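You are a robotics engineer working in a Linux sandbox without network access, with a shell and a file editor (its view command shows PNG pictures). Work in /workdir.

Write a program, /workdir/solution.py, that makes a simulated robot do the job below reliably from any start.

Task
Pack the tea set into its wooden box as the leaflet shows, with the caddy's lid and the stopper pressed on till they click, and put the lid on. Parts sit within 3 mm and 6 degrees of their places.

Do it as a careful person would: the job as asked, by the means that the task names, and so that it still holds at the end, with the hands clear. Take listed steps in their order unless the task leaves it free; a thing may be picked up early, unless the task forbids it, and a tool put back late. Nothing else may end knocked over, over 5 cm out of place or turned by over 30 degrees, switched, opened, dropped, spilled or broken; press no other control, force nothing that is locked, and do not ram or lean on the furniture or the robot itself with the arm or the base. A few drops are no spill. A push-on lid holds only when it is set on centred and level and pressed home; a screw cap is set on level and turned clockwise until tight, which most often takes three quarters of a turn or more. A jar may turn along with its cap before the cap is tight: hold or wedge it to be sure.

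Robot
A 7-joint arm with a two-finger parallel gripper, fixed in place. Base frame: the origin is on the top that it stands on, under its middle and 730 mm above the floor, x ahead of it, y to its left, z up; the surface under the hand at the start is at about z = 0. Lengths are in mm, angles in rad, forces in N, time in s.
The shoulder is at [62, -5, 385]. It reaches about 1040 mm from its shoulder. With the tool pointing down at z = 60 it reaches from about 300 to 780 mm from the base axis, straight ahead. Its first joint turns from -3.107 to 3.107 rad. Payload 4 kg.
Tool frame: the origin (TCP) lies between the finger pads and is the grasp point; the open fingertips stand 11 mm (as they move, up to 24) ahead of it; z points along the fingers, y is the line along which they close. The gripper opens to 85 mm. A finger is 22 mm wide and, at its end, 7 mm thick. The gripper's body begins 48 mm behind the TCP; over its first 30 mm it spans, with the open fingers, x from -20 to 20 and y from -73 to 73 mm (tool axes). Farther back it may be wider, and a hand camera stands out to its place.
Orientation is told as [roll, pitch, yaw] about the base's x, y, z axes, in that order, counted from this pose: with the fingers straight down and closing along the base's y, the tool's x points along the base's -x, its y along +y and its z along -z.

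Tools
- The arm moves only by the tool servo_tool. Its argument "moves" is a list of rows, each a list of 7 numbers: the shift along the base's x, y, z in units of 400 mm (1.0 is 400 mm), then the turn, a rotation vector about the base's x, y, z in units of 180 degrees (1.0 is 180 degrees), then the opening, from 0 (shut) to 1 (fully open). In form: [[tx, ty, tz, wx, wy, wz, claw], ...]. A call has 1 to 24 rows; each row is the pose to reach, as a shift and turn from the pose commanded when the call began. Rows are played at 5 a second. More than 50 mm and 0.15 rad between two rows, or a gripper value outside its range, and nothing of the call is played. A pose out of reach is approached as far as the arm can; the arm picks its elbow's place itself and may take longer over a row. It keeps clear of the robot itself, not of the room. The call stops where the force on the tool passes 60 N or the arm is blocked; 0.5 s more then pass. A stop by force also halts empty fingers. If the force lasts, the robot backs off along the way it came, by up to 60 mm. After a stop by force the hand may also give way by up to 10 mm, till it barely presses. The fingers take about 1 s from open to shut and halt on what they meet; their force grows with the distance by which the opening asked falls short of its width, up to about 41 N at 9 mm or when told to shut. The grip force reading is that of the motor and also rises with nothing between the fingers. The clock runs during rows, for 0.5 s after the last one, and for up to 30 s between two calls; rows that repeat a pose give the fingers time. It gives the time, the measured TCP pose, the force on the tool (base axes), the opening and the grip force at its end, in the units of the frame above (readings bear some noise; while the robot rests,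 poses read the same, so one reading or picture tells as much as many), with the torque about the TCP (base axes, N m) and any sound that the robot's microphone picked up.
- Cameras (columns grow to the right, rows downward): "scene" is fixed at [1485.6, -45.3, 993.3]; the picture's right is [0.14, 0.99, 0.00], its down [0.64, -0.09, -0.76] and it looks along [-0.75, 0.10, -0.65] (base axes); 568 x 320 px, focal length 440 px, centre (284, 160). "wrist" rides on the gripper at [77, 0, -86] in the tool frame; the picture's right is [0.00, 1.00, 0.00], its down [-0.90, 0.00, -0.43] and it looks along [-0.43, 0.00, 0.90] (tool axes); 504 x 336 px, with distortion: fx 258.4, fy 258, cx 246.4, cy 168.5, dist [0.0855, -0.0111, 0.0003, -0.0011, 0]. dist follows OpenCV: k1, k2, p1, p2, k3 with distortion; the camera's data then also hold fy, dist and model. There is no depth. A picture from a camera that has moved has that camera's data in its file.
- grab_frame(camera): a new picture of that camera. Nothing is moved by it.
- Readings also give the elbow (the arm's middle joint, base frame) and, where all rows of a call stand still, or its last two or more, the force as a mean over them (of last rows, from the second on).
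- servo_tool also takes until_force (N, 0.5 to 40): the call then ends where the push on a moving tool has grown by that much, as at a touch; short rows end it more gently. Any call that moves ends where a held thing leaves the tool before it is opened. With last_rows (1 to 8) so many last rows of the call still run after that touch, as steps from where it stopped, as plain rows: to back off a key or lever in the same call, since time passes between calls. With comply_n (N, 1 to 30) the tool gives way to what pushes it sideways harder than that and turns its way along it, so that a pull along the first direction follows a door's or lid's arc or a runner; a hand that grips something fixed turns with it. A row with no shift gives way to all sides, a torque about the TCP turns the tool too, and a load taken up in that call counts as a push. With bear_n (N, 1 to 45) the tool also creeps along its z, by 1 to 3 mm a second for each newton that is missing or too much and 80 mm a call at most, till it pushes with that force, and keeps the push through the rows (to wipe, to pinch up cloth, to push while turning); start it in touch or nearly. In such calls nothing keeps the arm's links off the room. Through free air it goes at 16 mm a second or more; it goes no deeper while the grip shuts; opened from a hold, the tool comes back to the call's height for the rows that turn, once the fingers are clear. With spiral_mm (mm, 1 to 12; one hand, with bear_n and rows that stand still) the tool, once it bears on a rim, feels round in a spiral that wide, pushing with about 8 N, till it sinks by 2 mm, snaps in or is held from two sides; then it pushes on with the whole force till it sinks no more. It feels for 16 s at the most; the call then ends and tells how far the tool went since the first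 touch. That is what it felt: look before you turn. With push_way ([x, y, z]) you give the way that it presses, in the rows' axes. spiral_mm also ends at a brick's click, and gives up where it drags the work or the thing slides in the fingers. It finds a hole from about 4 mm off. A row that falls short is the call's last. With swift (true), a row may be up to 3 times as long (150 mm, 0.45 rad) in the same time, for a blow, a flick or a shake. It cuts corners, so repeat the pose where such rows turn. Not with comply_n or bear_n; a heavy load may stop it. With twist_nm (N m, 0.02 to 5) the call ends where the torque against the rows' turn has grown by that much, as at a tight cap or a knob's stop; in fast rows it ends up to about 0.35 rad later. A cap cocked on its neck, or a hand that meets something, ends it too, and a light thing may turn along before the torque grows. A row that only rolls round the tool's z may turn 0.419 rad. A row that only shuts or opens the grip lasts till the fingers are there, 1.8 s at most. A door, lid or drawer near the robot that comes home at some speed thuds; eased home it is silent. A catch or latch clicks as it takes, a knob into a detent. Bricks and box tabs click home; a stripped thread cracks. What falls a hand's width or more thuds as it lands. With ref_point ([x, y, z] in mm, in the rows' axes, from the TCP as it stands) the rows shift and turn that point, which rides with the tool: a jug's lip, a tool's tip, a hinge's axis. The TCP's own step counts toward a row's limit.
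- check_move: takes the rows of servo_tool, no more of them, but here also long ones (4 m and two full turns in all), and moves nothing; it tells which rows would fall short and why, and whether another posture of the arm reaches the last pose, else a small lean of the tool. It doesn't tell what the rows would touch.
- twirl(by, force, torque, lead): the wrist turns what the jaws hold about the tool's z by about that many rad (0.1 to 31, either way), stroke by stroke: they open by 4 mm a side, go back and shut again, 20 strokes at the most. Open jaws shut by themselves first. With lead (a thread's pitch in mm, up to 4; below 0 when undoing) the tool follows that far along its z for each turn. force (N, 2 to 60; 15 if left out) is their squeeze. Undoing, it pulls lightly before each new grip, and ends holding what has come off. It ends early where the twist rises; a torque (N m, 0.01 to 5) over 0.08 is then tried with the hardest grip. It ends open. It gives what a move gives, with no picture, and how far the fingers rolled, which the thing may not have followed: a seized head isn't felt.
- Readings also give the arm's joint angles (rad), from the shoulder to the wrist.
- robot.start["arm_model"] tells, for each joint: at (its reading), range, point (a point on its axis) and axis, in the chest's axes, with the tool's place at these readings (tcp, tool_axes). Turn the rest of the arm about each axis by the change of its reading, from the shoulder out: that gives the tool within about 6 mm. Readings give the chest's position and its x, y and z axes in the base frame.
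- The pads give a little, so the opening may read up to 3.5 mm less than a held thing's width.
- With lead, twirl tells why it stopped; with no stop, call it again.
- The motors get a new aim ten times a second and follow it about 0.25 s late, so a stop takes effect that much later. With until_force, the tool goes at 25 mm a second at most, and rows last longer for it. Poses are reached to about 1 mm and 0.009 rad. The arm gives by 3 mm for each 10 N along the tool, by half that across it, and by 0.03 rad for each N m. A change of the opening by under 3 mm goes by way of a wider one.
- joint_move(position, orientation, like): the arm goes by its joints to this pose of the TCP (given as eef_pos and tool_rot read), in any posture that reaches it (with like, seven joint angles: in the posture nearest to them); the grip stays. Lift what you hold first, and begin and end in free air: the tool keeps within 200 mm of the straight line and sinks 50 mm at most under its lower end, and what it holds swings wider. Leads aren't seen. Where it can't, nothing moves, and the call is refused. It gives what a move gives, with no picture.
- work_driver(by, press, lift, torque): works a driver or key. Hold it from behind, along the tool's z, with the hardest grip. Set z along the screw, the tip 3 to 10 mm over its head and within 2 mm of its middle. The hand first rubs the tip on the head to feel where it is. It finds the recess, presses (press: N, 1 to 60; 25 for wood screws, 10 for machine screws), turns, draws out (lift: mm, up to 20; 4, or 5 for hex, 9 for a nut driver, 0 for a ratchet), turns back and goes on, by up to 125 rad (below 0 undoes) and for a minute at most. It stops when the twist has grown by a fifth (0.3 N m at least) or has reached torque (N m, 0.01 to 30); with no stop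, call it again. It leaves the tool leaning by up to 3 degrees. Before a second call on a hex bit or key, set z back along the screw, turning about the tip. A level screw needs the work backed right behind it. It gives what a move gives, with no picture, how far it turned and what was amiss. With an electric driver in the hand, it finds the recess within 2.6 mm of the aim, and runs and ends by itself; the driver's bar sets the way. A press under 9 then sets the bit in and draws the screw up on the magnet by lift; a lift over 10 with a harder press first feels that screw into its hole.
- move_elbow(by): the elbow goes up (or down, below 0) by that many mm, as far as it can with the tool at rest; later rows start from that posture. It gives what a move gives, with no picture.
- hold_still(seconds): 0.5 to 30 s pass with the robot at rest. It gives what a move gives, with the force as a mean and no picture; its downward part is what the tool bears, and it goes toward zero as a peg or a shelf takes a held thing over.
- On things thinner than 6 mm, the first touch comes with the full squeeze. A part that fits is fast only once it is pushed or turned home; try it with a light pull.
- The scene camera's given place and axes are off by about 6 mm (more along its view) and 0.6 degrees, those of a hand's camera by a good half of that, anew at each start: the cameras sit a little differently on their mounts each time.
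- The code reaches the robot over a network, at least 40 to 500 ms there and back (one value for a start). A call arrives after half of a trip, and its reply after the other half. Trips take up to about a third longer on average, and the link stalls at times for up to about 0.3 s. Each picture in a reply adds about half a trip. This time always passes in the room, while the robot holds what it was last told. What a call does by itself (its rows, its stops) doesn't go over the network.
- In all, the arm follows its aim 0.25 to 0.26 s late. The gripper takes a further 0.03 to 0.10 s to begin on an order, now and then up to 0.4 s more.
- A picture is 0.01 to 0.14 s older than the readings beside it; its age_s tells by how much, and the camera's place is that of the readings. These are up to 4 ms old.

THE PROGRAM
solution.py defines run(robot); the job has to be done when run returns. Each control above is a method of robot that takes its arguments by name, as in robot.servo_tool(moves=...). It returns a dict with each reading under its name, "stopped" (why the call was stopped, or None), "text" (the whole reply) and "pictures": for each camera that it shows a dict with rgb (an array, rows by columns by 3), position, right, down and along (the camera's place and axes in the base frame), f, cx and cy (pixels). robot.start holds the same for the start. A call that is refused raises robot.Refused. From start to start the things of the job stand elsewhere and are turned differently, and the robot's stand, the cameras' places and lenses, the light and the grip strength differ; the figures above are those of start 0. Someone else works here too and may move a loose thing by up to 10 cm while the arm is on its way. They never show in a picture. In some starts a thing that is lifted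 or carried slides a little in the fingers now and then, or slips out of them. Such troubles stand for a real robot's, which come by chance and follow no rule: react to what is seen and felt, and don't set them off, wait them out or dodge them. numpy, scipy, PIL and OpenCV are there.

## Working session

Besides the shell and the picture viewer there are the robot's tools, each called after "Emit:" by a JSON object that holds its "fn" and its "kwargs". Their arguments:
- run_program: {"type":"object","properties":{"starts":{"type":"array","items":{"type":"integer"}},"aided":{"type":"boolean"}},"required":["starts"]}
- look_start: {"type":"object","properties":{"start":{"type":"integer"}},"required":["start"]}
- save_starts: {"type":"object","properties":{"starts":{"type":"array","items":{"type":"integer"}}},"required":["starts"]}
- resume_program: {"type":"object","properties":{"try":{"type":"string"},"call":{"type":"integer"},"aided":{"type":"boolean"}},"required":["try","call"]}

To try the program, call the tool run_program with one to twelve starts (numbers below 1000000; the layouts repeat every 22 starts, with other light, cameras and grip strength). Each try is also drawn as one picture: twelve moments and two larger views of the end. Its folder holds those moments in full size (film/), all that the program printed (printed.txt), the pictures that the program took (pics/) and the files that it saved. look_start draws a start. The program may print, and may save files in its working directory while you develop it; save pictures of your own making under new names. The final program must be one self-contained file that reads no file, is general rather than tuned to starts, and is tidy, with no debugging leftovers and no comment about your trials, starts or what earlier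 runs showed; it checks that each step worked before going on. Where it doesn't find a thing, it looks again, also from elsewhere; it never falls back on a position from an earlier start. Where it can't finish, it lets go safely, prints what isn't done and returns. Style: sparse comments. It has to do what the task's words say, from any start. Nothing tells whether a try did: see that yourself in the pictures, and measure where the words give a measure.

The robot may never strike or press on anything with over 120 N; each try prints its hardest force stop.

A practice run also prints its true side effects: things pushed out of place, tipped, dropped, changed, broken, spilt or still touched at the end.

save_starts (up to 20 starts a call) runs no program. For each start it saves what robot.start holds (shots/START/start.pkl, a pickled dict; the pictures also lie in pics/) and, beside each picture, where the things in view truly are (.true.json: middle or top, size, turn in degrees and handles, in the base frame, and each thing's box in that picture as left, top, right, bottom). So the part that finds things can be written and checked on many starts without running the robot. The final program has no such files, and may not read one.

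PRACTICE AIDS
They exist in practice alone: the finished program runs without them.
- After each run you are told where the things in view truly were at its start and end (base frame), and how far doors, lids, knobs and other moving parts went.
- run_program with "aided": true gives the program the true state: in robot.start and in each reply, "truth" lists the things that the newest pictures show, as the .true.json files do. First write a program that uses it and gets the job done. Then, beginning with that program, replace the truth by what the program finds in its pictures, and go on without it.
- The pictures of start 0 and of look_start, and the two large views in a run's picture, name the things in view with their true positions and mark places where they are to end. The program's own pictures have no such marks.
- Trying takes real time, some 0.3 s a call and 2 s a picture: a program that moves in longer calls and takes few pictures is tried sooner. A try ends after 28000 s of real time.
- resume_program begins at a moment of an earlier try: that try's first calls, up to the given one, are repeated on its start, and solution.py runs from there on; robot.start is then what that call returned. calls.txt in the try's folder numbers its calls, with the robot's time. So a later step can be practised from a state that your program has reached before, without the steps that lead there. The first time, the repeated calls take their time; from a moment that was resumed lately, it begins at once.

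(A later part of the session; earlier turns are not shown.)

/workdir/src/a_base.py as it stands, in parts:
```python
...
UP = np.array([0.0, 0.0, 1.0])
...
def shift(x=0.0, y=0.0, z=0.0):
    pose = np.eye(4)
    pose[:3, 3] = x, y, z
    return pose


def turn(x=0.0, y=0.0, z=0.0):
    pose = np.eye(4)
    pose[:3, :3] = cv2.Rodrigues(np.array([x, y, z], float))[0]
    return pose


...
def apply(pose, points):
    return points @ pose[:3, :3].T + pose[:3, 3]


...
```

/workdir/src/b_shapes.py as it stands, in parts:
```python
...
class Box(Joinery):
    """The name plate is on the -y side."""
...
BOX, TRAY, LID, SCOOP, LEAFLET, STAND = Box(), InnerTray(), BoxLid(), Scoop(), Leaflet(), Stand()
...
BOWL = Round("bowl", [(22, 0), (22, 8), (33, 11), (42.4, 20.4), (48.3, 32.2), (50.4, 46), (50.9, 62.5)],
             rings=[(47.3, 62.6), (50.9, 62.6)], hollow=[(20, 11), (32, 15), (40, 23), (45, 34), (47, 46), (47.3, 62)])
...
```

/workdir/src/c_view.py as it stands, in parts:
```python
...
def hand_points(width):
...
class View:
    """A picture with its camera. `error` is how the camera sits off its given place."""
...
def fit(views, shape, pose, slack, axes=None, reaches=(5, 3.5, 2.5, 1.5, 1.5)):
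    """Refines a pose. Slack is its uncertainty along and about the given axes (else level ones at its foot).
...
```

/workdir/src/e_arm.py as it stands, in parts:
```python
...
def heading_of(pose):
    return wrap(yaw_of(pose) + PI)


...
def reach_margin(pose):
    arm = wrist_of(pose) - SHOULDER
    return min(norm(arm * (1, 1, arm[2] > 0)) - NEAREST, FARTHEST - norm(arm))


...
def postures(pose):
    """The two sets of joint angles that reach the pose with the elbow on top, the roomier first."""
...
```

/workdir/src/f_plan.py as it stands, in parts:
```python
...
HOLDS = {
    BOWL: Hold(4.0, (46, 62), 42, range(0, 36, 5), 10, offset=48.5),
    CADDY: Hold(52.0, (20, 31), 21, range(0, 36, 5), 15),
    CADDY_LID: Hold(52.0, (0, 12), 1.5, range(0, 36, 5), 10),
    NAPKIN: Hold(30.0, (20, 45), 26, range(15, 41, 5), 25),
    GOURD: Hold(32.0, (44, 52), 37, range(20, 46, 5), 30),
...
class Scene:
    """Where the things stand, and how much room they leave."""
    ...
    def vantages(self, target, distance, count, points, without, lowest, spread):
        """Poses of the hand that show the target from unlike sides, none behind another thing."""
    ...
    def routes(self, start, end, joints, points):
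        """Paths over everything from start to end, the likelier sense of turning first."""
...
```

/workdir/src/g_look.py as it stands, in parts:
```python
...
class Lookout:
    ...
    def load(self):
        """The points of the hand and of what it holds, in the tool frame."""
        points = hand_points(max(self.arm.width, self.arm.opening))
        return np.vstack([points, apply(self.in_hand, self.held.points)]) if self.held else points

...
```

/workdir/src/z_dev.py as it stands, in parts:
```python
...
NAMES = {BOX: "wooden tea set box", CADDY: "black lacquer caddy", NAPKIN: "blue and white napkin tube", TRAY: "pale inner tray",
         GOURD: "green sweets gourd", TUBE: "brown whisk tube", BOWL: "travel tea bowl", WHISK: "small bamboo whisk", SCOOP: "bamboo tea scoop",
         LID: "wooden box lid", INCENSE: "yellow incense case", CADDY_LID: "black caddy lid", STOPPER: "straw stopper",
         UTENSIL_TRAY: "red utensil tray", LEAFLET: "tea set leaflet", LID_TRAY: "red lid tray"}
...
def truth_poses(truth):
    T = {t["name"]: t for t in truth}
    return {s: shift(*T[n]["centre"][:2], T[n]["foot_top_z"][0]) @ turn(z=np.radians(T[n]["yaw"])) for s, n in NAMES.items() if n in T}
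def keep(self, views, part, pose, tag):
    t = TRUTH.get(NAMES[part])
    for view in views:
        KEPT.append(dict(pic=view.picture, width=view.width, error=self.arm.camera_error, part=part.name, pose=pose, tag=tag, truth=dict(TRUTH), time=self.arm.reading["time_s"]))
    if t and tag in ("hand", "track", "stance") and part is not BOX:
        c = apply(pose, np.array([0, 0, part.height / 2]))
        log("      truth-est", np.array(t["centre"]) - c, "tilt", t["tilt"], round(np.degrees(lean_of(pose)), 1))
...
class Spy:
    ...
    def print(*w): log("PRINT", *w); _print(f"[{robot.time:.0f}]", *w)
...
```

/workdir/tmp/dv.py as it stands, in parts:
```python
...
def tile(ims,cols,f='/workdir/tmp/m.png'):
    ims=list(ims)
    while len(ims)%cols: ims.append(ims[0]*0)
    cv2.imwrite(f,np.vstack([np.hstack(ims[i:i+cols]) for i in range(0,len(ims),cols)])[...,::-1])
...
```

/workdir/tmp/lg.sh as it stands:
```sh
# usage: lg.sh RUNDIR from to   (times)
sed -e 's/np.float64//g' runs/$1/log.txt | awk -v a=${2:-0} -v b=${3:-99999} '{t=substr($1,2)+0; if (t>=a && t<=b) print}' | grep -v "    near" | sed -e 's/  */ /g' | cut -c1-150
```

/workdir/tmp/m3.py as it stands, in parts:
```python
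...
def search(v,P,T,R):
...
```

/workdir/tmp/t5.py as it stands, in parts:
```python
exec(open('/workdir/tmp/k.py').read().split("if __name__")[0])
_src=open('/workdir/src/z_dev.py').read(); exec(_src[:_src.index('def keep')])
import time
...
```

```bash
cd /workdir; ls -la --time-style=full-iso runs/018_start2 runs/018_start14 | cut -c24-120; ls --time-style=full-iso -l runs/018_start2/pics | sed -n '2p;$p'; ls runs/018_start2/pics | wc -l;  ls runs/018_start14/pics | wc -l; tail -n1 runs/018*/log.txt; sh tmp/lg.sh 018_start14 2745; sh tmp/lg.sh 018_start14 540 860 | grep -v "find box"; df -h /workdir | tail -1
```

```text
nt      4096 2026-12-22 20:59:00.526523409 +0000 .
nt      4096 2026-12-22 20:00:38.654680674 +0000 ..
nt     52701 1970-01-01 00:00:00.000000000 +0000 calls.txt
nt      4096 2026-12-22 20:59:00.226523422 +0000 film
nt   1572063 1970-01-01 00:00:00.000000000 +0000 film.png
nt 102622567 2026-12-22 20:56:56.590528975 +0000 kept.pkl
nt     32267 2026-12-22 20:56:56.446528981 +0000 log.txt
nt     53248 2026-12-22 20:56:55.181713712 +0000 pics
nt       504 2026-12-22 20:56:56.446528981 +0000 printed.txt
nt     81321 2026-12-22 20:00:38.633792692 +0000 solution.py



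nt     4096 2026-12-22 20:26:31.426610941 +0000 .
nt     4096 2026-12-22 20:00:38.654680674 +0000 ..
nt    18667 1970-01-01 00:00:00.000000000 +0000 calls.txt
nt     4096 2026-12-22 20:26:31.338610945 +0000 film
nt  1569303 1970-01-01 00:00:00.000000000 +0000 film.png
nt 82216018 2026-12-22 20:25:30.574613673 +0000 kept.pkl
nt    23875 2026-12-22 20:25:30.455911329 +0000 log.txt
nt    16384 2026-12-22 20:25:29.753279511 +0000 pics
nt      425 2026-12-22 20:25:30.455911329 +0000 printed.txt
nt    81321 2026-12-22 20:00:38.438944750 +0000 solution.py
-rw-r--r-- 1 agent agent    195 1970-01-01 00:00:00.000000000 +0000 000_scene.json
-rw-r--r-- 1 agent agent 227536 1970-01-01 00:00:00.000000000 +0000 869_wrist.png
372
1318
==> runs/018_start1/log.txt <==
[3366 #2267] cpu 282.32

==> runs/018_start14/log.txt <==
[2885 #2182] cpu 261.63

==> runs/018_start2/log.txt <==
[1154 #814] cpu 139.67

==> runs/018_start7/log.txt <==
[3326 #2209] cpu 274.62
[2746 #2077] watch [-0.45 -0.12 0.29] 0.74 0.77 8.0
[2746 #2077] truth-est [-1.19 -0.1 -0.32] tilt 0 0.3
[2751 #2081] touch [0 0] [ 0.18 -0.03 2.55 -0.17 0.07 -0.28] False
[2760 #2089] touch [1.4 0. ] [ 1.48 0.07 0.95 -0.22 0.03 0.18] False
[2770 #2098] track box [-0.11 0.14 0.01 -0.1 ] 0.99
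[2770 #2098] track scoop [ 0.56 1.02 0.01 -0.06] 0.78
[2770 #2098] truth-est [ 0.29 -0.48 0.5 ] tilt 0 0.0
[2770 #2098] placed scoop [ 0.56 1.02 -0.06] 0.78
[2776 #2104] find incense case [((1.43), 611.0, 42.0)]
[2776 #2104] sharpen incense case [611.46 42.28 3.7 ] 1.0 [611.7 42.46 2.71] 1.96 1.0
[2776 #2104] grip incense case 6.52 7 [ -0. -26.2 10. ]
[2784 #2108] seen [ 0.25 0.5 -0.01] 0.94
[2787 #2110] seen [ 0.13 -0.02 -0.01] 0.94
[2791 #2113] gripped 39.5 25.2 [-0.2 0.07 0. ] 0.9
[2792 #2115] watch [-0.25 0.28 0.66] 0.85 0.9 39.5
[2792 #2115] truth-est [-1.06 0.29 0.77] tilt 0 0.0
[2797 #2118] watch [-0.1 -0.23 -0.53] 0.64 0.9 39.5
[2797 #2118] truth-est [-1.03 0.24 0.56] tilt 1 0.4
[2797 #2118] track box [ 0.03 -0.33 0.01 0.06] 0.99
[2800 #2121] watch [ 0.02 0.25 -0.32] 0.83 0.9 39.5
[2800 #2121] truth-est [-0.5 0.27 0.3 ] tilt 1 0.4
[2808 #2128] touch [0 0] [ 0.13 -0.22 -0.34 -0.27 0.08 0.38] False
[2820 #2137] track box [-0.12 0.58 0.07 -0.07] 0.99
[2820 #2137] track incense case [ 0.05 -0.02 -0.03 -0. ] 0.95
[2820 #2137] truth-est [-0.83 -0.26 0.46] tilt 0 0.0
[2820 #2137] placed incense case [ 0.05 -0.02 -0. ] 0.95
[2832 #2144] find box [((0.89), 403.0, 217.0), ((0.89), 403.0, 217.0), ((0.48), 468.0, 279.0)]
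[2832 #2144] track box [-0.1 0.03 0.06 -0.04] 0.99
[2843 #2150] find box lid [((1.45), 137.0, 365.0), ((0.61), 48.0, 462.0), ((0.51), 226.0, 267.0)]
[2843 #2150] sharpen box lid [136.99 364.97 3.98] 0.85 [138.21 364.53 9.66] 2.24 0.83
[2843 #2150] grip box lid 9.74 7 [132.48 43.86 0.02]
[2848 #2154] seen [ 1.63 -0.8 0.02] 0.82
[2852 #2156] seen [-0.59 0.51 -0.01] 0.82
[2856 #2160] gripped 28.0 25.7 [ 0.26 -0.09 -0.05] 0.83
[2858 #2162] watch [-0.01 0. 0.01] 0.82 0.83 28.0
[2858 #2162] truth-est [-0.19 0.31 0.19] tilt 0 0.0
[2863 #2165] watch [-0.01 0.03 0.07] 0.83 0.83 28.0
[2863 #2165] truth-est [-0.81 0.17 0.54] tilt 0 0.5
[2866 #2168] watch [0.1 0. 0.06] 0.82 0.83 28.0
[2866 #2168] truth-est [-0.49 0.5 0.22] tilt 0 0.5
[2872 #2172] touch [0 0] [ 0.05 0.6 -0.39 0.05 -0.03 -0.36] False
[2883 #2181] track box lid [-0.28 0.87 -0.03 -0.28] 0.95
[2883 #2181] truth-est [-0.34 0.27 0.46] tilt 0 0.0
[2883 #2181] placed box lid [-0.28 0.87 -0.28] 0.95
[2885 #2182] PRINT The tea set is packed and the lid is on.
[2885 #2182] cpu 261.63
[546 #346] find stopper [((1.22), 609.0, 229.0), ((0.28), 573.0, 368.0), ((0.21), 617.0, 366.0)]
[546 #346] sharpen stopper [609.48 228.93 -0.17] 0.76 [609.39 228.55 -4.45] 1.25 0.93
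[563 #356] stances [0.55, 0.68, 0.36]
[563 #356] truth-est [-0.18 -0.12 0.76] tilt 180 179.8
[563 #356] grip stopper 9.64 7 [ 90. -20. 34.96]
[579 #361] seen [ 0.27 0.25 -0. ] 0.74
[582 #363] seen [-0.02 -0.5 -0. ] 0.72
[586 #366] gripped 18.9 25.8 [ 0.47 -2. 0. ] 0.71
[588 #368] watch [-0.13 -0.01 -0.11] 0.79 0.73 18.9
[588 #368] truth-est [-0.44 2.13 -0.13] tilt 179 179.8
[615 #382] find stopper [((1.0), 602.0, -51.0), ((0.76), 494.0, -61.0), ((0.62), 567.0, -132.0)]
[615 #382] sharpen stopper [601.03 -50.96 3.96] 0.52 [600.93 -50.44 -1.78] 2.91 0.66
[633 #393] stances [0.39, 0.41, 0.69]
[633 #393] truth-est [-0.34 0.28 -0.23] tilt 90 90.2
[633 #393] grip stopper 9.6 7 [-21.08 -20. 30.18]
[643 #397] seen [-0.29 0.45 -0.02] 0.82
[647 #400] seen [-0.54 0.45 -0.04] 0.74
[651 #403] gripped 18.9 25.6 [-1.79 1.09 0.12] 0.59
[653 #405] watch [ 0.1 -0.02 -0.08] 0.88 0.74 18.9
[653 #405] truth-est [ 2.88 -0.32 0.81] tilt 90 90.1
[676 #419] find stopper [((1.52), 621.0, -71.0), ((0.69), 486.0, -60.0), ((0.68), 560.0, -123.0)]
[676 #419] sharpen stopper [620.55 -70.84 3.89] 0.88 [620.47 -71.18 3.35] 1.16 0.88
[691 #429] stances [0.08, 0.08, 0.08]
[691 #429] truth-est [34.95 87.61 -2.35] tilt 90 0.0
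[774 #505] find stopper [((1.31), 654.0, 20.0)]
[784 #511] find stopper [((1.26), 655.0, 20.0), ((0.89), 518.0, -85.0), ((0.54), 742.0, -15.0)]
[784 #511] sharpen stopper [655.1 19.76 3.96] 0.67 [653.25 18.83 2.51] 5.1 0.69
[799 #521] stances [0.39, 0.36, 0.76]
[799 #521] truth-est [-0.33 0.48 0.61] tilt 90 90.1
[799 #521] grip stopper 1.94 7 [ 69.49 -20. 30.09]
[810 #525] seen [-0.22 -0.67 -0.02] 0.74
[813 #527] seen [-0.37 -1.1 -0.02] 0.7
[818 #531] gripped 18.9 26.0 [-1.08 -2.01 0.1 ] 0.59
[820 #533] watch [0.82 1.32 0.39] 0.9 0.59 18.9
[820 #533] truth-est [ 2.62 3.05 -0.12] tilt 90 90.1
[844 #547] find stopper [((1.55), 621.0, -71.0), ((0.72), 487.0, -61.0), ((0.68), 560.0, -124.0)]
[844 #547] sharpen stopper [620.63 -71.5 3.9 ] 0.9 [620.46 -71.71 3.43] 0.78 0.89
[859 #557] stances [0.92, 0.48, 0.3]
[859 #557] truth-est [-0.75 0.46 0.73] tilt 0 0.1
[859 #557] grip stopper 2.02 7 [-10. -80. 24.9]
/dev/vda        252G  3.0G   79G   4% /
```

View /workdir/runs/018_start2/film.png

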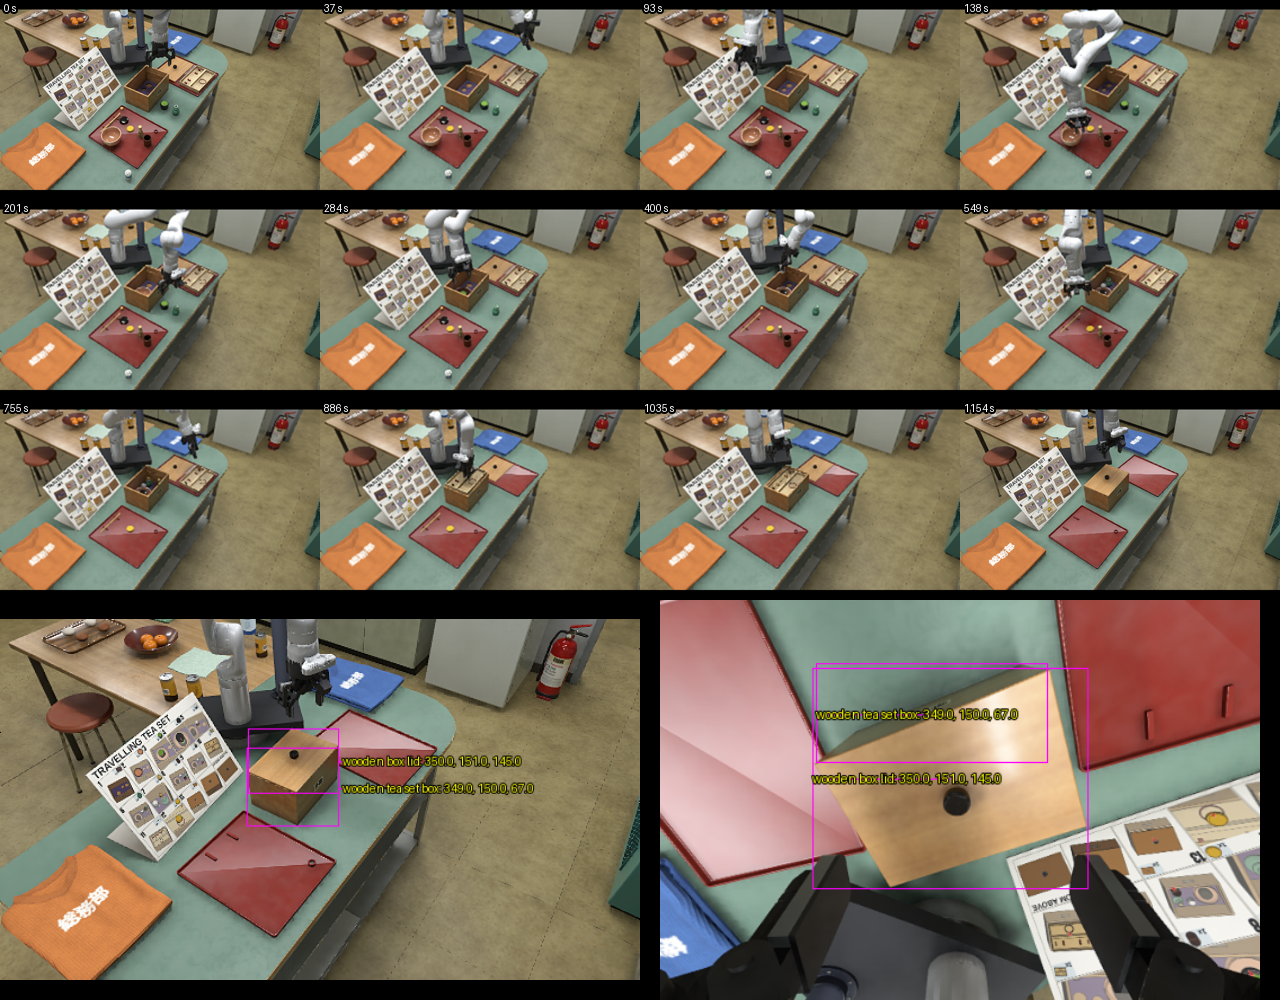

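```bash
cd /workdir; for s in 2 7 1 14; do stat -c '%y %n' runs/018_start$s/solution.py runs/018_start$s/log.txt runs/018_start$s/film; done; cat tmp/k.py tmp/dv.py; grep -n "grab_frame" runs/018_start7/calls.txt | sed -n '95,110p'; sed -n 450,460p runs/018_start7/calls.txt
```

```text
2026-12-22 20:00:38.438944750 +0000 runs/018_start2/solution.py
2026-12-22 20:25:30.455911329 +0000 runs/018_start2/log.txt
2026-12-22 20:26:31.338610945 +0000 runs/018_start2/film
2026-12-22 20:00:38.658752676 +0000 runs/018_start7/solution.py
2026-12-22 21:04:26.194508783 +0000 runs/018_start7/log.txt
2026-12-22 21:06:49.562502345 +0000 runs/018_start7/film
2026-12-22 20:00:37.175833706 +0000 runs/018_start1/solution.py
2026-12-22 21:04:26.766508758 +0000 runs/018_start1/log.txt
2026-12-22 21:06:53.622502163 +0000 runs/018_start1/film
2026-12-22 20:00:38.633792692 +0000 runs/018_start14/solution.py
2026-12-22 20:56:56.446528981 +0000 runs/018_start14/log.txt
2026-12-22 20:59:00.226523422 +0000 runs/018_start14/film
exec(open('/workdir/tmp/dv.py').read())
SH={s.name:s for s in (BOWL,CADDY,CADDY_LID,NAPKIN,GOURD,STOPPER,TUBE,WHISK,INCENSE,TRAY,LID,SCOOP,BOX)}
def kept(run):
    K=pickle.load(open(glob.glob(f'/workdir/runs/{run:03d}_*/kept.pkl')[0],'rb'))
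    for k in K: k['view']=View(k['pic'],k['width'],k['error']); k['shape']=SH[k['part']]
    return K
if __name__=='__main__' and len(sys.argv)>1 and sys.argv[0].endswith('k.py'):
    K=kept(int(sys.argv[1])); idx=eval(sys.argv[2]) if len(sys.argv)>2 else range(len(K)); cols=int(sys.argv[3]) if len(sys.argv)>3 else 4; size=int(sys.argv[4]) if len(sys.argv)>4 else 300
    tile([crop(K[i]['view'],K[i]['shape'],K[i]['pose'],size,f"{i} {K[i]['tag']}") for i in idx],cols)
import sys,glob,pickle,json,os
exec(''.join(open(f).read() for f in sorted(glob.glob('/workdir/src/[a-y]_*.py'))))
np.set_printoptions(precision=2,suppress=True,linewidth=160)
def P(x,y,z=0,yaw=0): return shift(x,y,z)@turn(z=np.radians(yaw))
def crop(v,shape,pose,size=300,label='',pad=12,box=None):
    pts,px,n=v.outline(shape,pose); allp=v.project(apply(pose,shape.points))
    c=(allp.min(0)+allp.max(0))/2; h=min((allp.max(0)-allp.min(0)).max()/2+pad,260); k=size/(2*h)
    M=np.array([[k,0,size/2-k*c[0]],[0,k,size/2-k*c[1]]])
    im=cv2.warpAffine(v.image*(.6+.4*v.clear[...,None]).astype(np.float32),M,(size,size),flags=cv2.INTER_CUBIC).clip(0,255).astype(np.uint8)
    for p in px: cv2.circle(im,tuple(np.round((k*p+M[:,2])*8).astype(int)),8,(255,0,255),-1,cv2.LINE_AA,3)
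    cv2.putText(im,label,(3,14),0,.45,(255,255,0),1,cv2.LINE_AA); return im
def tile(ims,cols,f='/workdir/tmp/m.png'):
    ims=list(ims)
    while len(ims)%cols: ims.append(ims[0]*0)
    cv2.imwrite(f,np.vstack([np.hstack(ims[i:i+cols]) for i in range(0,len(ims),cols)])[...,::-1])
def desc(p): return f"{p[:3,3]} yaw {np.degrees(yaw_of(p)):.2f} axis {np.degrees(p[:2,2])}"
359:359 614.0 s grab_frame
363:363 622.5 s grab_frame
366:366 627.2 s grab_frame
370:370 633.3 s grab_frame
372:372 635.4 s grab_frame
376:376 644.6 s grab_frame
379:379 652.6 s grab_frame
392:392 676.5 s grab_frame
395:395 681.0 s grab_frame
398:398 685.1 s grab_frame
401:401 688.5 s grab_frame
405:405 696.6 s grab_frame
409:409 704.8 s grab_frame
413:413 712.8 s grab_frame
418:418 730.5 s grab_frame
421:421 735.3 s grab_frame
450 786.0 s servo_tool
451 786.4 s grab_frame
452 787.4 s check_move
453 791.2 s servo_tool
454 791.5 s grab_frame
455 792.2 s check_move
456 794.8 s servo_tool
457 795.1 s grab_frame
458 797.1 s check_move
459 802.9 s servo_tool
460 806.6 s servo_tool
```

```bash
cd /workdir; cat runs/018_start7/pics/457_wrist.json; echo; cat > tmp/pv.py <<'E'
exec(open('/workdir/tmp/dv.py').read())
_src=open('/workdir/src/z_dev.py').read(); exec(_src[:_src.index('def keep')])
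SH={s.name:s for s in NAMES}
def pic(run,call):
    f=f'/workdir/runs/{run}/pics/{call:03d}_wrist'
    d=json.load(open(f+'.json')); d['rgb']=cv2.imread(f+'.png')[...,::-1].copy(); return d
def kept(run):
    K=pickle.load(open(f'/workdir/runs/{run}/kept.pkl','rb'))
    for k in K: k['shape']=SH[k['part']]
    return K
def V(k): return View(k['pic'],k['width'],k['error'])
E
python3 - <<'E'
exec(open('/workdir/tmp/pv.py').read())
ims=[pic('018_start7',c)['rgb'] for c in (454,457)]
import re
for r,t in (('018_start1',910),('018_start14',914)):
    cs=[int(l.split()[0]) for l in open(f'/workdir/runs/{r}/calls.txt') if 'grab' in l and float(l.split()[1])>t+1][:2]
    print(cs); ims+=[pic(r,c)['rgb'] for c in cs]
tile(ims,2)
E
```

```text
{"position": [431.3, 315.3, 134.2], "right": [0.4747, 0.8802, 0.0046], "down": [0.7021, -0.3818, 0.601], "along": [0.5307, -0.2821, -0.7992], "f": 258.4, "cx": 246.4, "cy": 168.5, "fy": 258.0, "dist": [0.0855, -0.0111, 0.0003, -0.0011, 0], "model": "radial", "age_s": 0.032}Traceback (most recent call last):
  File "<stdin>", line 2, in <module>
  File "<string>", line 6, in pic
FileNotFoundError: [Errno 2] No such file or directory: '/workdir/runs/018_start7/pics/454_wrist.json'
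```

View /workdir/tmp/m.png

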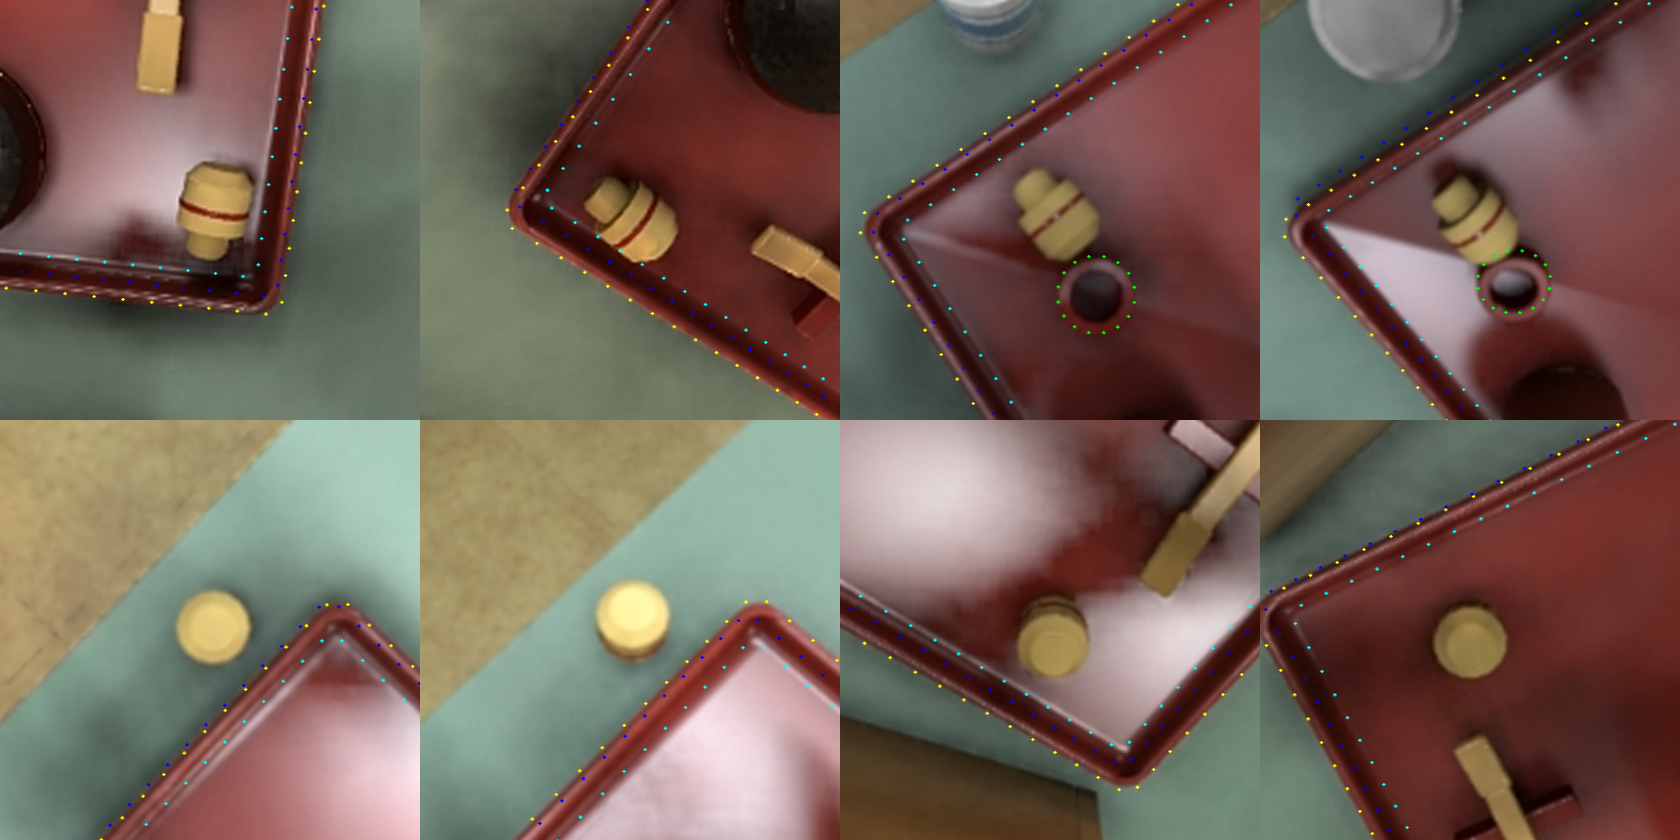

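```bash
cd /workdir; ls runs/018_start7/pics | grep png | tr '\n' ' ' | cut -c1-600; echo; grep -c grab runs/018_start7/calls.txt; ls runs/018_start7/pics | grep -c png; head -12 runs/018_start7/calls.txt
```

```text
000_scene.png 000_wrist.png 008_wrist.png 012_wrist.png 015_wrist.png 019_wrist.png 022_wrist.png 026_wrist.png 029_wrist.png 033_wrist.png 036_wrist.png 040_wrist.png 043_wrist.png 047_wrist.png 050_wrist.png 054_wrist.png 057_wrist.png 061_wrist.png 064_wrist.png 070_wrist.png 073_wrist.png 077_wrist.png 080_wrist.png 084_wrist.png 087_wrist.png 091_wrist.png 096_wrist.png 099_wrist.png 1001_wrist.png 1004_wrist.png 1007_wrist.png 1010_wrist.png 1013_wrist.png 1016_wrist.png 1019_wrist.png 1022_wrist.png 1025_wrist.png 1028_wrist.png 1031_wrist.png 1034_wrist.png 1037_wrist.png 1040_wrist.pn

682
684
1 1.5 s servo_tool
2 7.9 s joint_move
3 8.3 s check_move
4 13.6 s servo_tool
5 17.2 s servo_tool
6 17.6 s grab_frame
7 18.2 s check_move
8 20.8 s servo_tool
9 21.1 s grab_frame
10 21.7 s check_move
11 24.2 s servo_tool
12 24.6 s grab_frame
```

```bash
cd /workdir; cat >> tmp/pv.py <<'E'
def grabs(run):
    """(time, picture number) of every grab"""
    ts=[float(l.split()[1]) for l in open(f'/workdir/runs/{run}/calls.txt') if 'grab' in l]
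    ns=sorted(int(os.path.basename(f).split('_')[0]) for f in glob.glob(f'/workdir/runs/{run}/pics/*_wrist.png'))[1:]
    return list(zip(ts,ns))
def after(run,t,n): return [pic(run,k) for tt,k in grabs(run) if tt>=t][:n] if False else [pic(run,k) for tt,k in [g for g in grabs(run) if g[0]>=t][:n]]
E
python3 - <<'E'
exec(open('/workdir/tmp/pv.py').read())
ims=[]
for r,t in (('018_start7',790),('018_start1',912),('018_start14',916)):
    ims+=[p['rgb'] for p in after(r,t,2)]
tile(ims,2)
E
```

```text
(no output)
```

View /workdir/tmp/m.png

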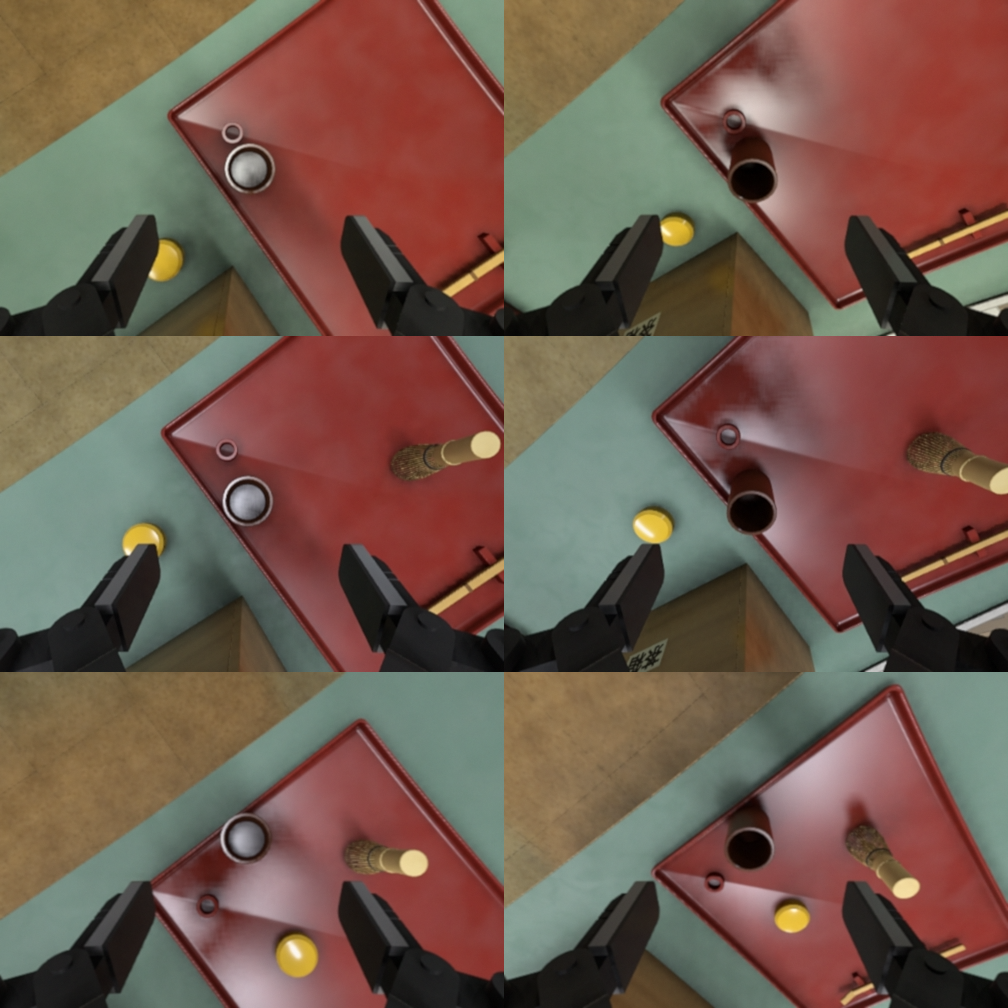

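```bash
cd /workdir; sed -n 718,736p runs/018_start2/calls.txt; python3 - <<'E'
exec(open('/workdir/tmp/pv.py').read())
K=kept('018_start2')
T=truth_poses(K[-1]['truth'].values())
k=[k for k in K if k['part']=='scoop' and k['tag']=='track'][0]
T=truth_poses(k['truth'].values())
sc=Scene(); sc.poses.update(T)
pose=sc.poses[SCOOP]; target=apply(pose,0.6*SCOOP.height*UP)
vs=sc.vantages(target,220+SCOOP.radius*.7,2,hand_points(85),(SCOOP,),Box.RIM+25,.5)
for v in vs: print(v[:3,3],np.degrees([heading_of(v),np.arccos(-v[2,2])]),postures(v)[0],reach_margin(v))
for t,n in grabs('018_start2'):
    if 1015<t<1062:
        v=View(pic('018_start2',n)).tool; print(t,n,v[:3,3],np.degrees([heading_of(v),np.arccos(-v[2,2])]),postures(v)[0])
for path in sc.routes(vs[0],vs[1],postures(vs[0])[0],hand_points(85)):
    print(len(path))
    for p in path[::2]: print('  ',p[:3,3],postures(p)[0],round(reach_margin(p)))
    break
E
```

```text
718 1024.1 s servo_tool
719 1025.2 s servo_tool
720 1026.3 s servo_tool
721 1027.7 s servo_tool
722 1029.4 s servo_tool
723 1029.8 s check_move
724 1033.0 s servo_tool
725 1035.2 s servo_tool
726 1035.4 s grab_frame
727 1035.7 s check_move
728 1043.4 s servo_tool
729 1043.8 s check_move
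730 1046.1 s servo_tool
731 1054.1 s joint_move
732 1056.5 s servo_tool
733 1056.6 s grab_frame
734 1056.8 s check_move
735 1059.0 s servo_tool
736 1059.1 s grab_frame
[332.38 125.89 285.58] [24.89 11.46] [0.43 0.02 0.   2.31 0.   0.61 0.  ] 66.159715401835
[252.1  172.56 261.25] [-35.11  45.84] [ 1.54  0.44  0.    2.3  -2.38 -1.06  0.38] 67.15628939041625
1015.4 762 [323.22 124.14 181.  ] [-42.13   5.21] [ 0.53  0.37  0.    2.36  0.23  0.39 -1.48]
1018.4 765 [323.55 122.76 144.5 ] [-42.16   5.21] [ 0.53  0.49  0.    2.39  0.36  0.24 -1.61]
1035.4 780 [333.24 124.73 285.72] [24.72 11.8 ] [ 0.43  0.02  0.    2.31  0.01  0.6  -0.01]
1056.6 787 [572.07  11.85 166.64] [ 1.4  25.73] [ 0.02  0.61  0.    2.09  0.37 -0.01 -0.37]
1059.1 790 [640.82  14.84 164.49] [1.57 0.12] [ 0.02  0.88  0.    1.31 -0.    0.96  0.  ]
27
   [332.38 125.89 285.58] [0.43 0.02 0.   2.31 0.   0.61 0.  ] 66
   [332.38 125.89 285.58] [0.43 0.02 0.   2.31 0.   0.61 0.  ] 66
   [344.38 151.03 283.26] [ 0.54  0.05  0.    2.31  0.1   0.53 -0.29] 67
   [353.56 172.3  280.95] [ 0.64  0.08  0.    2.31  0.27  0.48 -0.63] 67
   [359.33 189.36 278.63] [ 0.75  0.11  0.    2.31  0.49  0.46 -1.03] 67
   [361.14 201.97 276.31] [ 0.86  0.15  0.    2.31  0.71  0.49 -1.42] 67
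   [358.53 209.96 274.  ] [ 0.96  0.19  0.    2.31  0.87  0.55 -1.75] 66
   [351.09 213.26 271.68] [ 1.07  0.23  0.    2.31  0.95  0.64 -2.02] 66
   [338.52 211.89 269.36] [ 1.17  0.27  0.    2.31 -2.16 -0.74  0.9 ] 66
   [320.61 205.95 267.04] [ 1.28  0.31  0.    2.31 -2.18 -0.84  0.72] 65
   [297.25 195.64 264.73] [ 1.38  0.36  0.    2.31 -2.24 -0.94  0.57] 66
   [268.48 181.22 262.41] [ 1.49  0.41  0.    2.31 -2.33 -1.02  0.44] 67
   [252.1  172.56 261.25] [ 1.54  0.44  0.    2.3  -2.38 -1.06  0.38] 67
   [252.1  172.56 261.25] [ 1.54  0.44  0.    2.3  -2.38 -1.06  0.38] 67
```

```bash
cd /workdir; cat > tmp/g1.py <<'E'
exec(open('/workdir/tmp/pv.py').read())
rows={}
for run in ('018_start2','018_start7','018_start1','018_start14'):
    K=kept(run)
    if run.endswith('2'): print(K[5]['truth']['travel tea bowl'])
    for i,k in enumerate(K):
        if k['tag']!='gripped' or k['shape'] is BOWL: continue
        s=k['shape']; v=V(k); prev=K[i-1]; pre=K[i-2]
        loc=[q for q in K[:i] if q['tag'] in('locate','stance') and q['shape'] is s][-1]
        t=np.array(k['truth'][NAMES[s]]['centre']); t0=np.array(prev['truth'][NAMES[s]]['centre'])
        ax=shift(*prev['pose'][:3,3])@turn(z=heading_of(v.tool))
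        mid=np.array([0,0,s.height/2])
        def err(p,t=t): return (ax[:3,:3].T@(t-apply(p,mid)))[:2]
        across=v.tool[:3,1]
        band=np.array([0,0,np.mean(HOLDS[s].band)])
        p0=prev['pose']; p0=shift(*across*(across@(v.tool[:3,3]-apply(p0,band))))@p0
        p1,sup=fit([v],s,p0,(1.0,.5,.2,1e-3,1e-3,.02),ax,reaches=(3,2,1.5,1.5))
        print(run[4:],f"{s.name:12s}",'loc',err(loc['pose'],t0),'h80',err(pre['pose'],t0),'h28',err(prev['pose'],t0),'old',err(k['pose']),'pred',err(p0),'new',err(p1),round(sup,2))
        for n,e in (('loc',err(loc['pose'],t0)),('h80',err(pre['pose'],t0)),('h28',err(prev['pose'],t0)),('old',err(k['pose'])),('pred',err(p0)),('new',err(p1))): rows.setdefault(n,[]).append(e)
for n,e in rows.items(): print(n,np.mean(e,0),np.std(e,0),np.abs(e).max(0))
E
python3 tmp/g1.py
```

```text
{'name': 'travel tea bowl', 'centre': [663.0, -87.0, 35.0], 'size': [102.0, 99.0, 62.0], 'yaw': 171.0, 'tilt': 0, 'foot_top_z': [4.0, 66.0]}
start2 caddy        loc [-0.63  0.31] h80 [-0.36  0.3 ] h28 [ 0.3  -0.04] old [-0.67  0.55] pred [-0.47 -0.04] new [-0.73  0.34] 0.49
start2 caddy lid    loc [-0.37 -0.08] h80 [-0.3   0.15] h28 [-0.16  0.08] old [-0.09 -0.57] pred [-0.16 -0.51] new [-0.1  -0.55] 0.88
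start2 napkin tube  loc [-0.32 -0.49] h80 [ 1.2  -0.55] h28 [ 0.34 -0.5 ] old [-0.29 -0.45] pred [ 0.34 -0.53] new [-0.25 -0.48] 0.82
start2 napkin tube  loc [-0.75  0.3 ] h80 [0.35 0.13] h28 [0.26 0.47] old [-0.54 -0.08] pred [ 0.26 -0.11] new [-0.29  0.19] 0.65
start2 gourd        loc [-0.6   0.13] h80 [-0.68  0.18] h28 [-0.91  0.11] old [-0.67  0.29] pred [-0.91  0.13] new [-0.68  0.27] 0.92
start2 stopper      loc [0.04 0.48] h80 [0.43 0.32] h28 [0.01 0.57] old [-0.26  1.22] pred [0.01 1.05] new [-0.24  1.17] 0.89
start2 whisk tube   loc [-0.97 -0.1 ] h80 [-0.86  0.07] h28 [-1.23  0.12] old [-0.68  0.08] pred [-0.73  0.18] new [-0.68  0.08] 0.85
start2 whisk        loc [-0.95 -0.36] h80 [-0.78 -0.61] h28 [-0.87 -0.51] old [-0.15  0.54] pred [-0.69  0.36] new [-0.17  0.46] 0.98
start2 inner tray   loc [-0.28 -0.12] h80 [ 0.21 -0.27] h28 [0.05 0.37] old [-0.78 -0.43] pred [-0.61 -0.68] new [-0.74 -0.45] 0.82
start2 inner tray   loc [-0.92 -0.87] h80 [-0.33 -0.77] h28 [-0.51 -0.57] old [-0.11 -0.2 ] pred [-0.51 -0.43] new [-0.15 -0.21] 0.76
start2 inner tray   loc [-0.42 -1.06] h80 [ 0.29 -0.93] h28 [-0.08 -0.72] old [-0.27 -0.42] pred [-0.08 -0.66] new [-0.24 -0.44] 0.84
start2 scoop        loc [-0.6  -0.85] h80 [-0.35 -0.55] h28 [-0.59 -0.67] old [-0.21 -0.25] pred [ 0.11 -0.37] new [-0.19 -0.27] 0.93
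start2 incense case loc [-0.46 -0.02] h80 [-0.38 -0.14] h28 [-0.34 -0.18] old [-0.13 -0.15] pred [-0.34 -0.16] new [-0.13 -0.15] 1.0
start2 box lid      loc [-0.52  0.58] h80 [0.02 0.84] h28 [-0.24  1.1 ] old [-1.2   0.54] pred [-0.91  0.2 ] new [-1.18  0.47] 0.9
start7 caddy        loc [ 0.13 -1.18] h80 [-0.12 -1.32] h28 [-0.61 -1.16] old [-0.32 -0.97] pred [-0.61 -0.78] new [-0.5  -0.98] 0.59
start7 caddy lid    loc [ 0.1  -0.89] h80 [-0.11 -1.04] h28 [ 0.26 -1.21] old [ 0.9  -0.87] pred [ 0.09 -0.33] new [ 0.6  -0.54] 0.86
start7 caddy lid    loc [-0.78 -0.85] h80 [-1.  -0.8] h28 [-0.26 -0.9 ] old [ 0.13 -1.5 ] pred [-0.26 -1.06] new [ 0.01 -1.36] 0.75
start7 caddy lid    loc [ 0.07 -1.28] h80 [ 0.3  -1.12] h28 [ 0.7  -1.18] old [ 0.82 -1.09] pred [ 0.7  -0.83] new [ 0.82 -1.03] 0.75
start7 napkin tube  loc [-0.24 -1.  ] h80 [-0.09 -1.08] h28 [ 0.07 -1.16] old [-0.15 -0.35] pred [ 0.07 -0.15] new [-0.1  -0.29] 0.73
start7 gourd        loc [-0.15 -0.73] h80 [ 0.04 -0.7 ] h28 [ 0.35 -0.51] old [ 0.12 -0.46] pred [ 0.35 -0.07] new [ 0.13 -0.42] 0.88
start7 stopper      loc [-0.95  0.09] h80 [ 0.24 -0.6 ] h28 [-0.4  -0.61] old [ 0.04 -1.88] pred [-0.4  -0.45] new [-0.7  -0.62] 0.76
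start1 caddy        loc [0.11 1.37] h80 [-0.59  1.35] h28 [-0.24  2.15] old [-0.34  1.21] pred [-0.24  0.2 ] new [0.03 0.41] 0.59
start1 caddy        loc [0.28 0.74] h80 [-0.21  0.9 ] h28 [0.1  1.33] old [-0.    1.54] pred [0.1  0.32] new [0.63 0.54] 0.57
start1 caddy        loc [0.61 0.63] h80 [0.14 0.9 ] h28 [-0.84  0.89] old [-0.06  1.08] pred [-1.02  0.06] new [-1.2   0.06] 0.46
start1 caddy lid    loc [-0.92  0.59] h80 [-1.58  0.45] h28 [-1.7   0.61] old [-1.19  0.62] pred [-1.7   0.61] new [-1.25  0.62] 0.69
start1 napkin tube  loc [0.35 0.87] h80 [1.41 0.84] h28 [1.47 0.49] old [-0.54  0.54] pred [1.64 0.37] new [1.67 0.62] 0.38
start1 napkin tube  loc [0.03 1.32] h80 [1.13 1.  ] h28 [1.55 0.86] old [-0.4  0.5] pred [1.55 0.12] new [1.79 0.44] 0.54
start1 gourd        loc [0.79 1.08] h80 [0.5  0.88] h28 [0.52 0.89] old [-0.25  0.42] pred [-0.13 -0.03] new [-0.24  0.37] 0.82
start1 stopper      loc [-1.54 -0.16] h80 [-1.14  0.1 ] h28 [-1.17  0.1 ] old [-0.75  0.13] pred [-1.3  -0.63] new [-1.24 -0.34] 0.41
start1 stopper      loc [-0.07  0.58] h80 [0.29 0.62] h28 [-0.05  0.34] old [-1.34  0.52] pred [-1.05  0.02] new [-1.3   0.26] 0.91
start14 caddy        loc [0.31 0.08] h80 [-0.48  0.1 ] h28 [-0.73 -0.34] old [-0.53  0.93] pred [-0.38  0.96] new [-0.53  0.93] 0.62
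start14 caddy        loc [1.13 0.4 ] h80 [0.76 0.55] h28 [0.45 0.29] old [ 0.48 -0.04] pred [0.45 0.08] new [ 0.46 -0.01] 0.69
start14 caddy        loc [0.79 0.62] h80 [0.23 0.64] h28 [0.05 0.38] old [0.29 0.44] pred [-0.29  0.65] new [0.15 0.56] 0.64
start14 caddy lid    loc [-0.4  -0.26] h80 [-0.05  0.21] h28 [-0.41  0.49] old [-0.45  0.58] pred [-0.41  0.49] new [-0.45  0.55] 0.82
start14 napkin tube  loc [-0.53  0.59] h80 [0.77 0.95] h28 [-0.4   0.76] old [-0.52  0.74] pred [-0.23  0.53] new [-0.52  0.66] 0.8
start14 gourd        loc [-0.19  0.13] h80 [-0.33  0.28] h28 [-0.6   0.43] old [-0.89  0.21] pred [-1.25  0.27] new [-0.9   0.22] 0.85
start14 stopper      loc [-0.12  0.18] h80 [-0.37  0.45] h28 [0.14 0.43] old [2.14 0.9 ] pred [0.14 1.02] new [0.65 0.9 ] 0.59
start14 stopper      loc [-0.42  0.13] h80 [ 0.01 -0.14] h28 [ 0.68 -0.15] old [2.36 0.43] pred [0.29 0.36] new [1.44 0.25] 0.6
start14 stopper      loc [0.33 0.48] h80 [1.04 0.54] h28 [2.2  0.55] old [ 3.87 -1.07] pred [1.61 0.48] new [1.59 0.5 ] 0.67
start14 stopper      loc [-0.82  0.32] h80 [-0.8   0.03] h28 [-0.68  0.3 ] old [-0.59  0.14] pred [-0.68 -0.01] new [-0.58  0.08] 0.61
start14 whisk tube   loc [-0.44  0.23] h80 [-0.77  0.27] h28 [-0.95  0.43] old [-0.95 -0.21] pred [-0.95 -0.1 ] new [-0.97 -0.17] 0.79
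start14 whisk        loc [-0.75  0.54] h80 [-0.62  0.53] h28 [-0.8   0.76] old [-1.24 -0.17] pred [-0.8  -0.11] new [-1.2  -0.15] 0.81
start14 inner tray   loc [-0.06 -0.78] h80 [-0.09 -0.32] h28 [-0.12 -0.19] old [-0.7   0.17] pred [-0.12 -0.01] new [-0.59  0.14] 0.76
start14 scoop        loc [-1.87  0.07] h80 [-1.51  0.18] h28 [-1.6   0.18] old [-1.69  0.85] pred [-1.6   0.38] new [-1.71  0.53] 0.7
start14 incense case loc [-0.46  0.72] h80 [-0.71  0.21] h28 [-0.84  0.24] old [-0.64  0.16] pred [-0.84  0.28] new [-0.65  0.19] 0.93
start14 box lid      loc [ 0.02 -0.03] h80 [1.71 0.62] h28 [0.94 0.54] old [ 0.5  -0.07] pred [ 0.26 -0.16] new [ 0.49 -0.07] 0.83
loc [-0.29  0.05] [0.58 0.65] [1.87 1.37]
h80 [-0.08  0.08] [0.71 0.65] [1.71 1.35]
h28 [-0.15  0.12] [0.77 0.7 ] [2.2  2.15]
old [-0.17  0.09] [0.96 0.71] [3.87 1.88]
pred [-0.25  0.02] [0.73 0.48] [1.7  1.06]
new [-0.22  0.07] [0.8  0.53] [1.79 1.36]
```

```bash
cd /workdir; cat runs/018_*/log.txt | grep " near " | python3 -c "
import sys,re,collections,numpy as np
d=collections.defaultdict(list)
for l in sys.stdin:
    m=re.search(r'near ([a-z ]+) (\d+) ([\d.]+) \[(.*)\]',l)
    if int(m[2])>=30: d[m[1]].append((float(m[3]),np.hypot(*map(float,m[4].split()))))
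for k,v in d.items():
    v=np.array(v); print(f'{k:14s}',len(v),np.sort(v[:,0])[:6],np.median(v[:,0]),'move',np.sort(v[:,1])[-3:].round(1))
"; grep -h "calibrated\|by joints" runs/018_*/log.txt | grep -c joints;  grep -h calibrated runs/018_*/log.txt; python3 - <<'E'
exec(open('/workdir/tmp/pv.py').read())
for run in ('018_start2','018_start7','018_start1','018_start14'):
    g=grabs(run)[15:20]
    print(run,[(int(t),np.degrees([heading_of(v),np.arccos(-v[2,2])]).round().tolist()) for t,v in ((t,View(pic(run,n)).tool) for t,n in g)])
E
```

```text
whisk          32 [0.73 0.73 0.81 0.81 0.85 0.85] 0.92 move [0.7 0.8 1.6]
utensil tray   50 [0.62 0.62 0.66 0.69 0.69 0.69] 0.8 move [2.9 3.3 3.4]
whisk tube     30 [0.77 0.78 0.84 0.9  0.9  0.9 ] 0.95 move [1.5 1.9 1.9]
caddy lid      8 [0.85 0.85 0.89 0.91 0.92 0.95] 0.915 move [0.6 0.7 0.9]
scoop          38 [0.58 0.58 0.58 0.66 0.68 0.69] 0.965 move [1.4 2.7 4.1]
incense case   46 [0.8  0.83 0.84 0.88 0.89 0.9 ] 0.955 move [1.1 2.  2.4]
stopper        9 [0.44 0.48 0.61 0.62 0.72 0.73] 0.72 move [1.8 2.4 2.8]
inner tray     3 [0.88 0.9  0.95] 0.9 move [0.7 1.1 1.2]
napkin tube    2 [0.75 0.82] 0.7849999999999999 move [0.5 0.6]
box            10 [0.83 0.93 0.95 0.97 0.97 0.97] 0.97 move [0.3 0.4 0.4]
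lid tray       8 [0.7  0.71 0.73 0.74 0.76 0.82] 0.75 move [3.2 3.3 3.5]
box lid        5 [0.62 0.66 0.7  0.71 0.74] 0.7 move [4.2 4.3 5.5]
gourd          11 [0.77 0.79 0.83 0.84 0.84 0.85] 0.85 move [0.5 0.6 0.6]
caddy          3 [0.74 0.78 0.82] 0.78 move [0.3 0.3 0.5]
32
[128 #70] calibrated [-0.44  1.62 -1.34] [ 0.04 -0.13  0.21] 0.95
[114 #70] calibrated [0.12 0.72 1.11] [-0.54 -0.04  0.  ] 0.99
[113 #71] calibrated [-2.09 -0.86  2.32] [-0.51 -0.02  0.18] 0.99
[130 #70] calibrated [-2.98 -0.11 -0.29] [ 0.12  0.45 -0.25] 0.98
018_start2 [(55, [-80.0, 32.0]), (57, [-100.0, 32.0]), (95, [-3.0, 26.0]), (98, [27.0, 0.0]), (101, [27.0, 11.0])]
018_start7 [(70, [-80.0, 31.0]), (73, [-100.0, 32.0]), (112, [19.0, 26.0]), (115, [19.0, 0.0]), (120, [-11.0, 26.0])]
018_start1 [(69, [-80.0, 32.0]), (72, [-100.0, 32.0]), (111, [19.0, 26.0]), (114, [19.0, 0.0]), (119, [-11.0, 26.0])]
018_start14 [(59, [-80.0, 32.0]), (61, [-100.0, 32.0]), (99, [32.0, 26.0]), (102, [32.0, 0.0]), (106, [32.0, 25.0])]
```

```bash
cd /workdir; python3 - <<'E'
exec(open('/workdir/tmp/pv.py').read())
ps=after('018_start14',672,6)
tile([p['rgb'] for p in ps],3)
for p in ps: 
    v=View(p).tool; print(v[:3,3],np.degrees([heading_of(v),np.arccos(-v[2,2])]))
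E
```

```text
[588.78 -66.64 164.19] [-7.29 25.99]
[653.01 -74.51 162.68] [-7.21  0.18]
[588.62 -66.85  57.  ] [-7.41 25.79]
[618.09 -70.35  69.06] [-7.31 11.45]
[621.72 -68.82  68.06] [-127.29   11.45]
[  24.23 -346.38  425.37] [-96.13  28.43]
```

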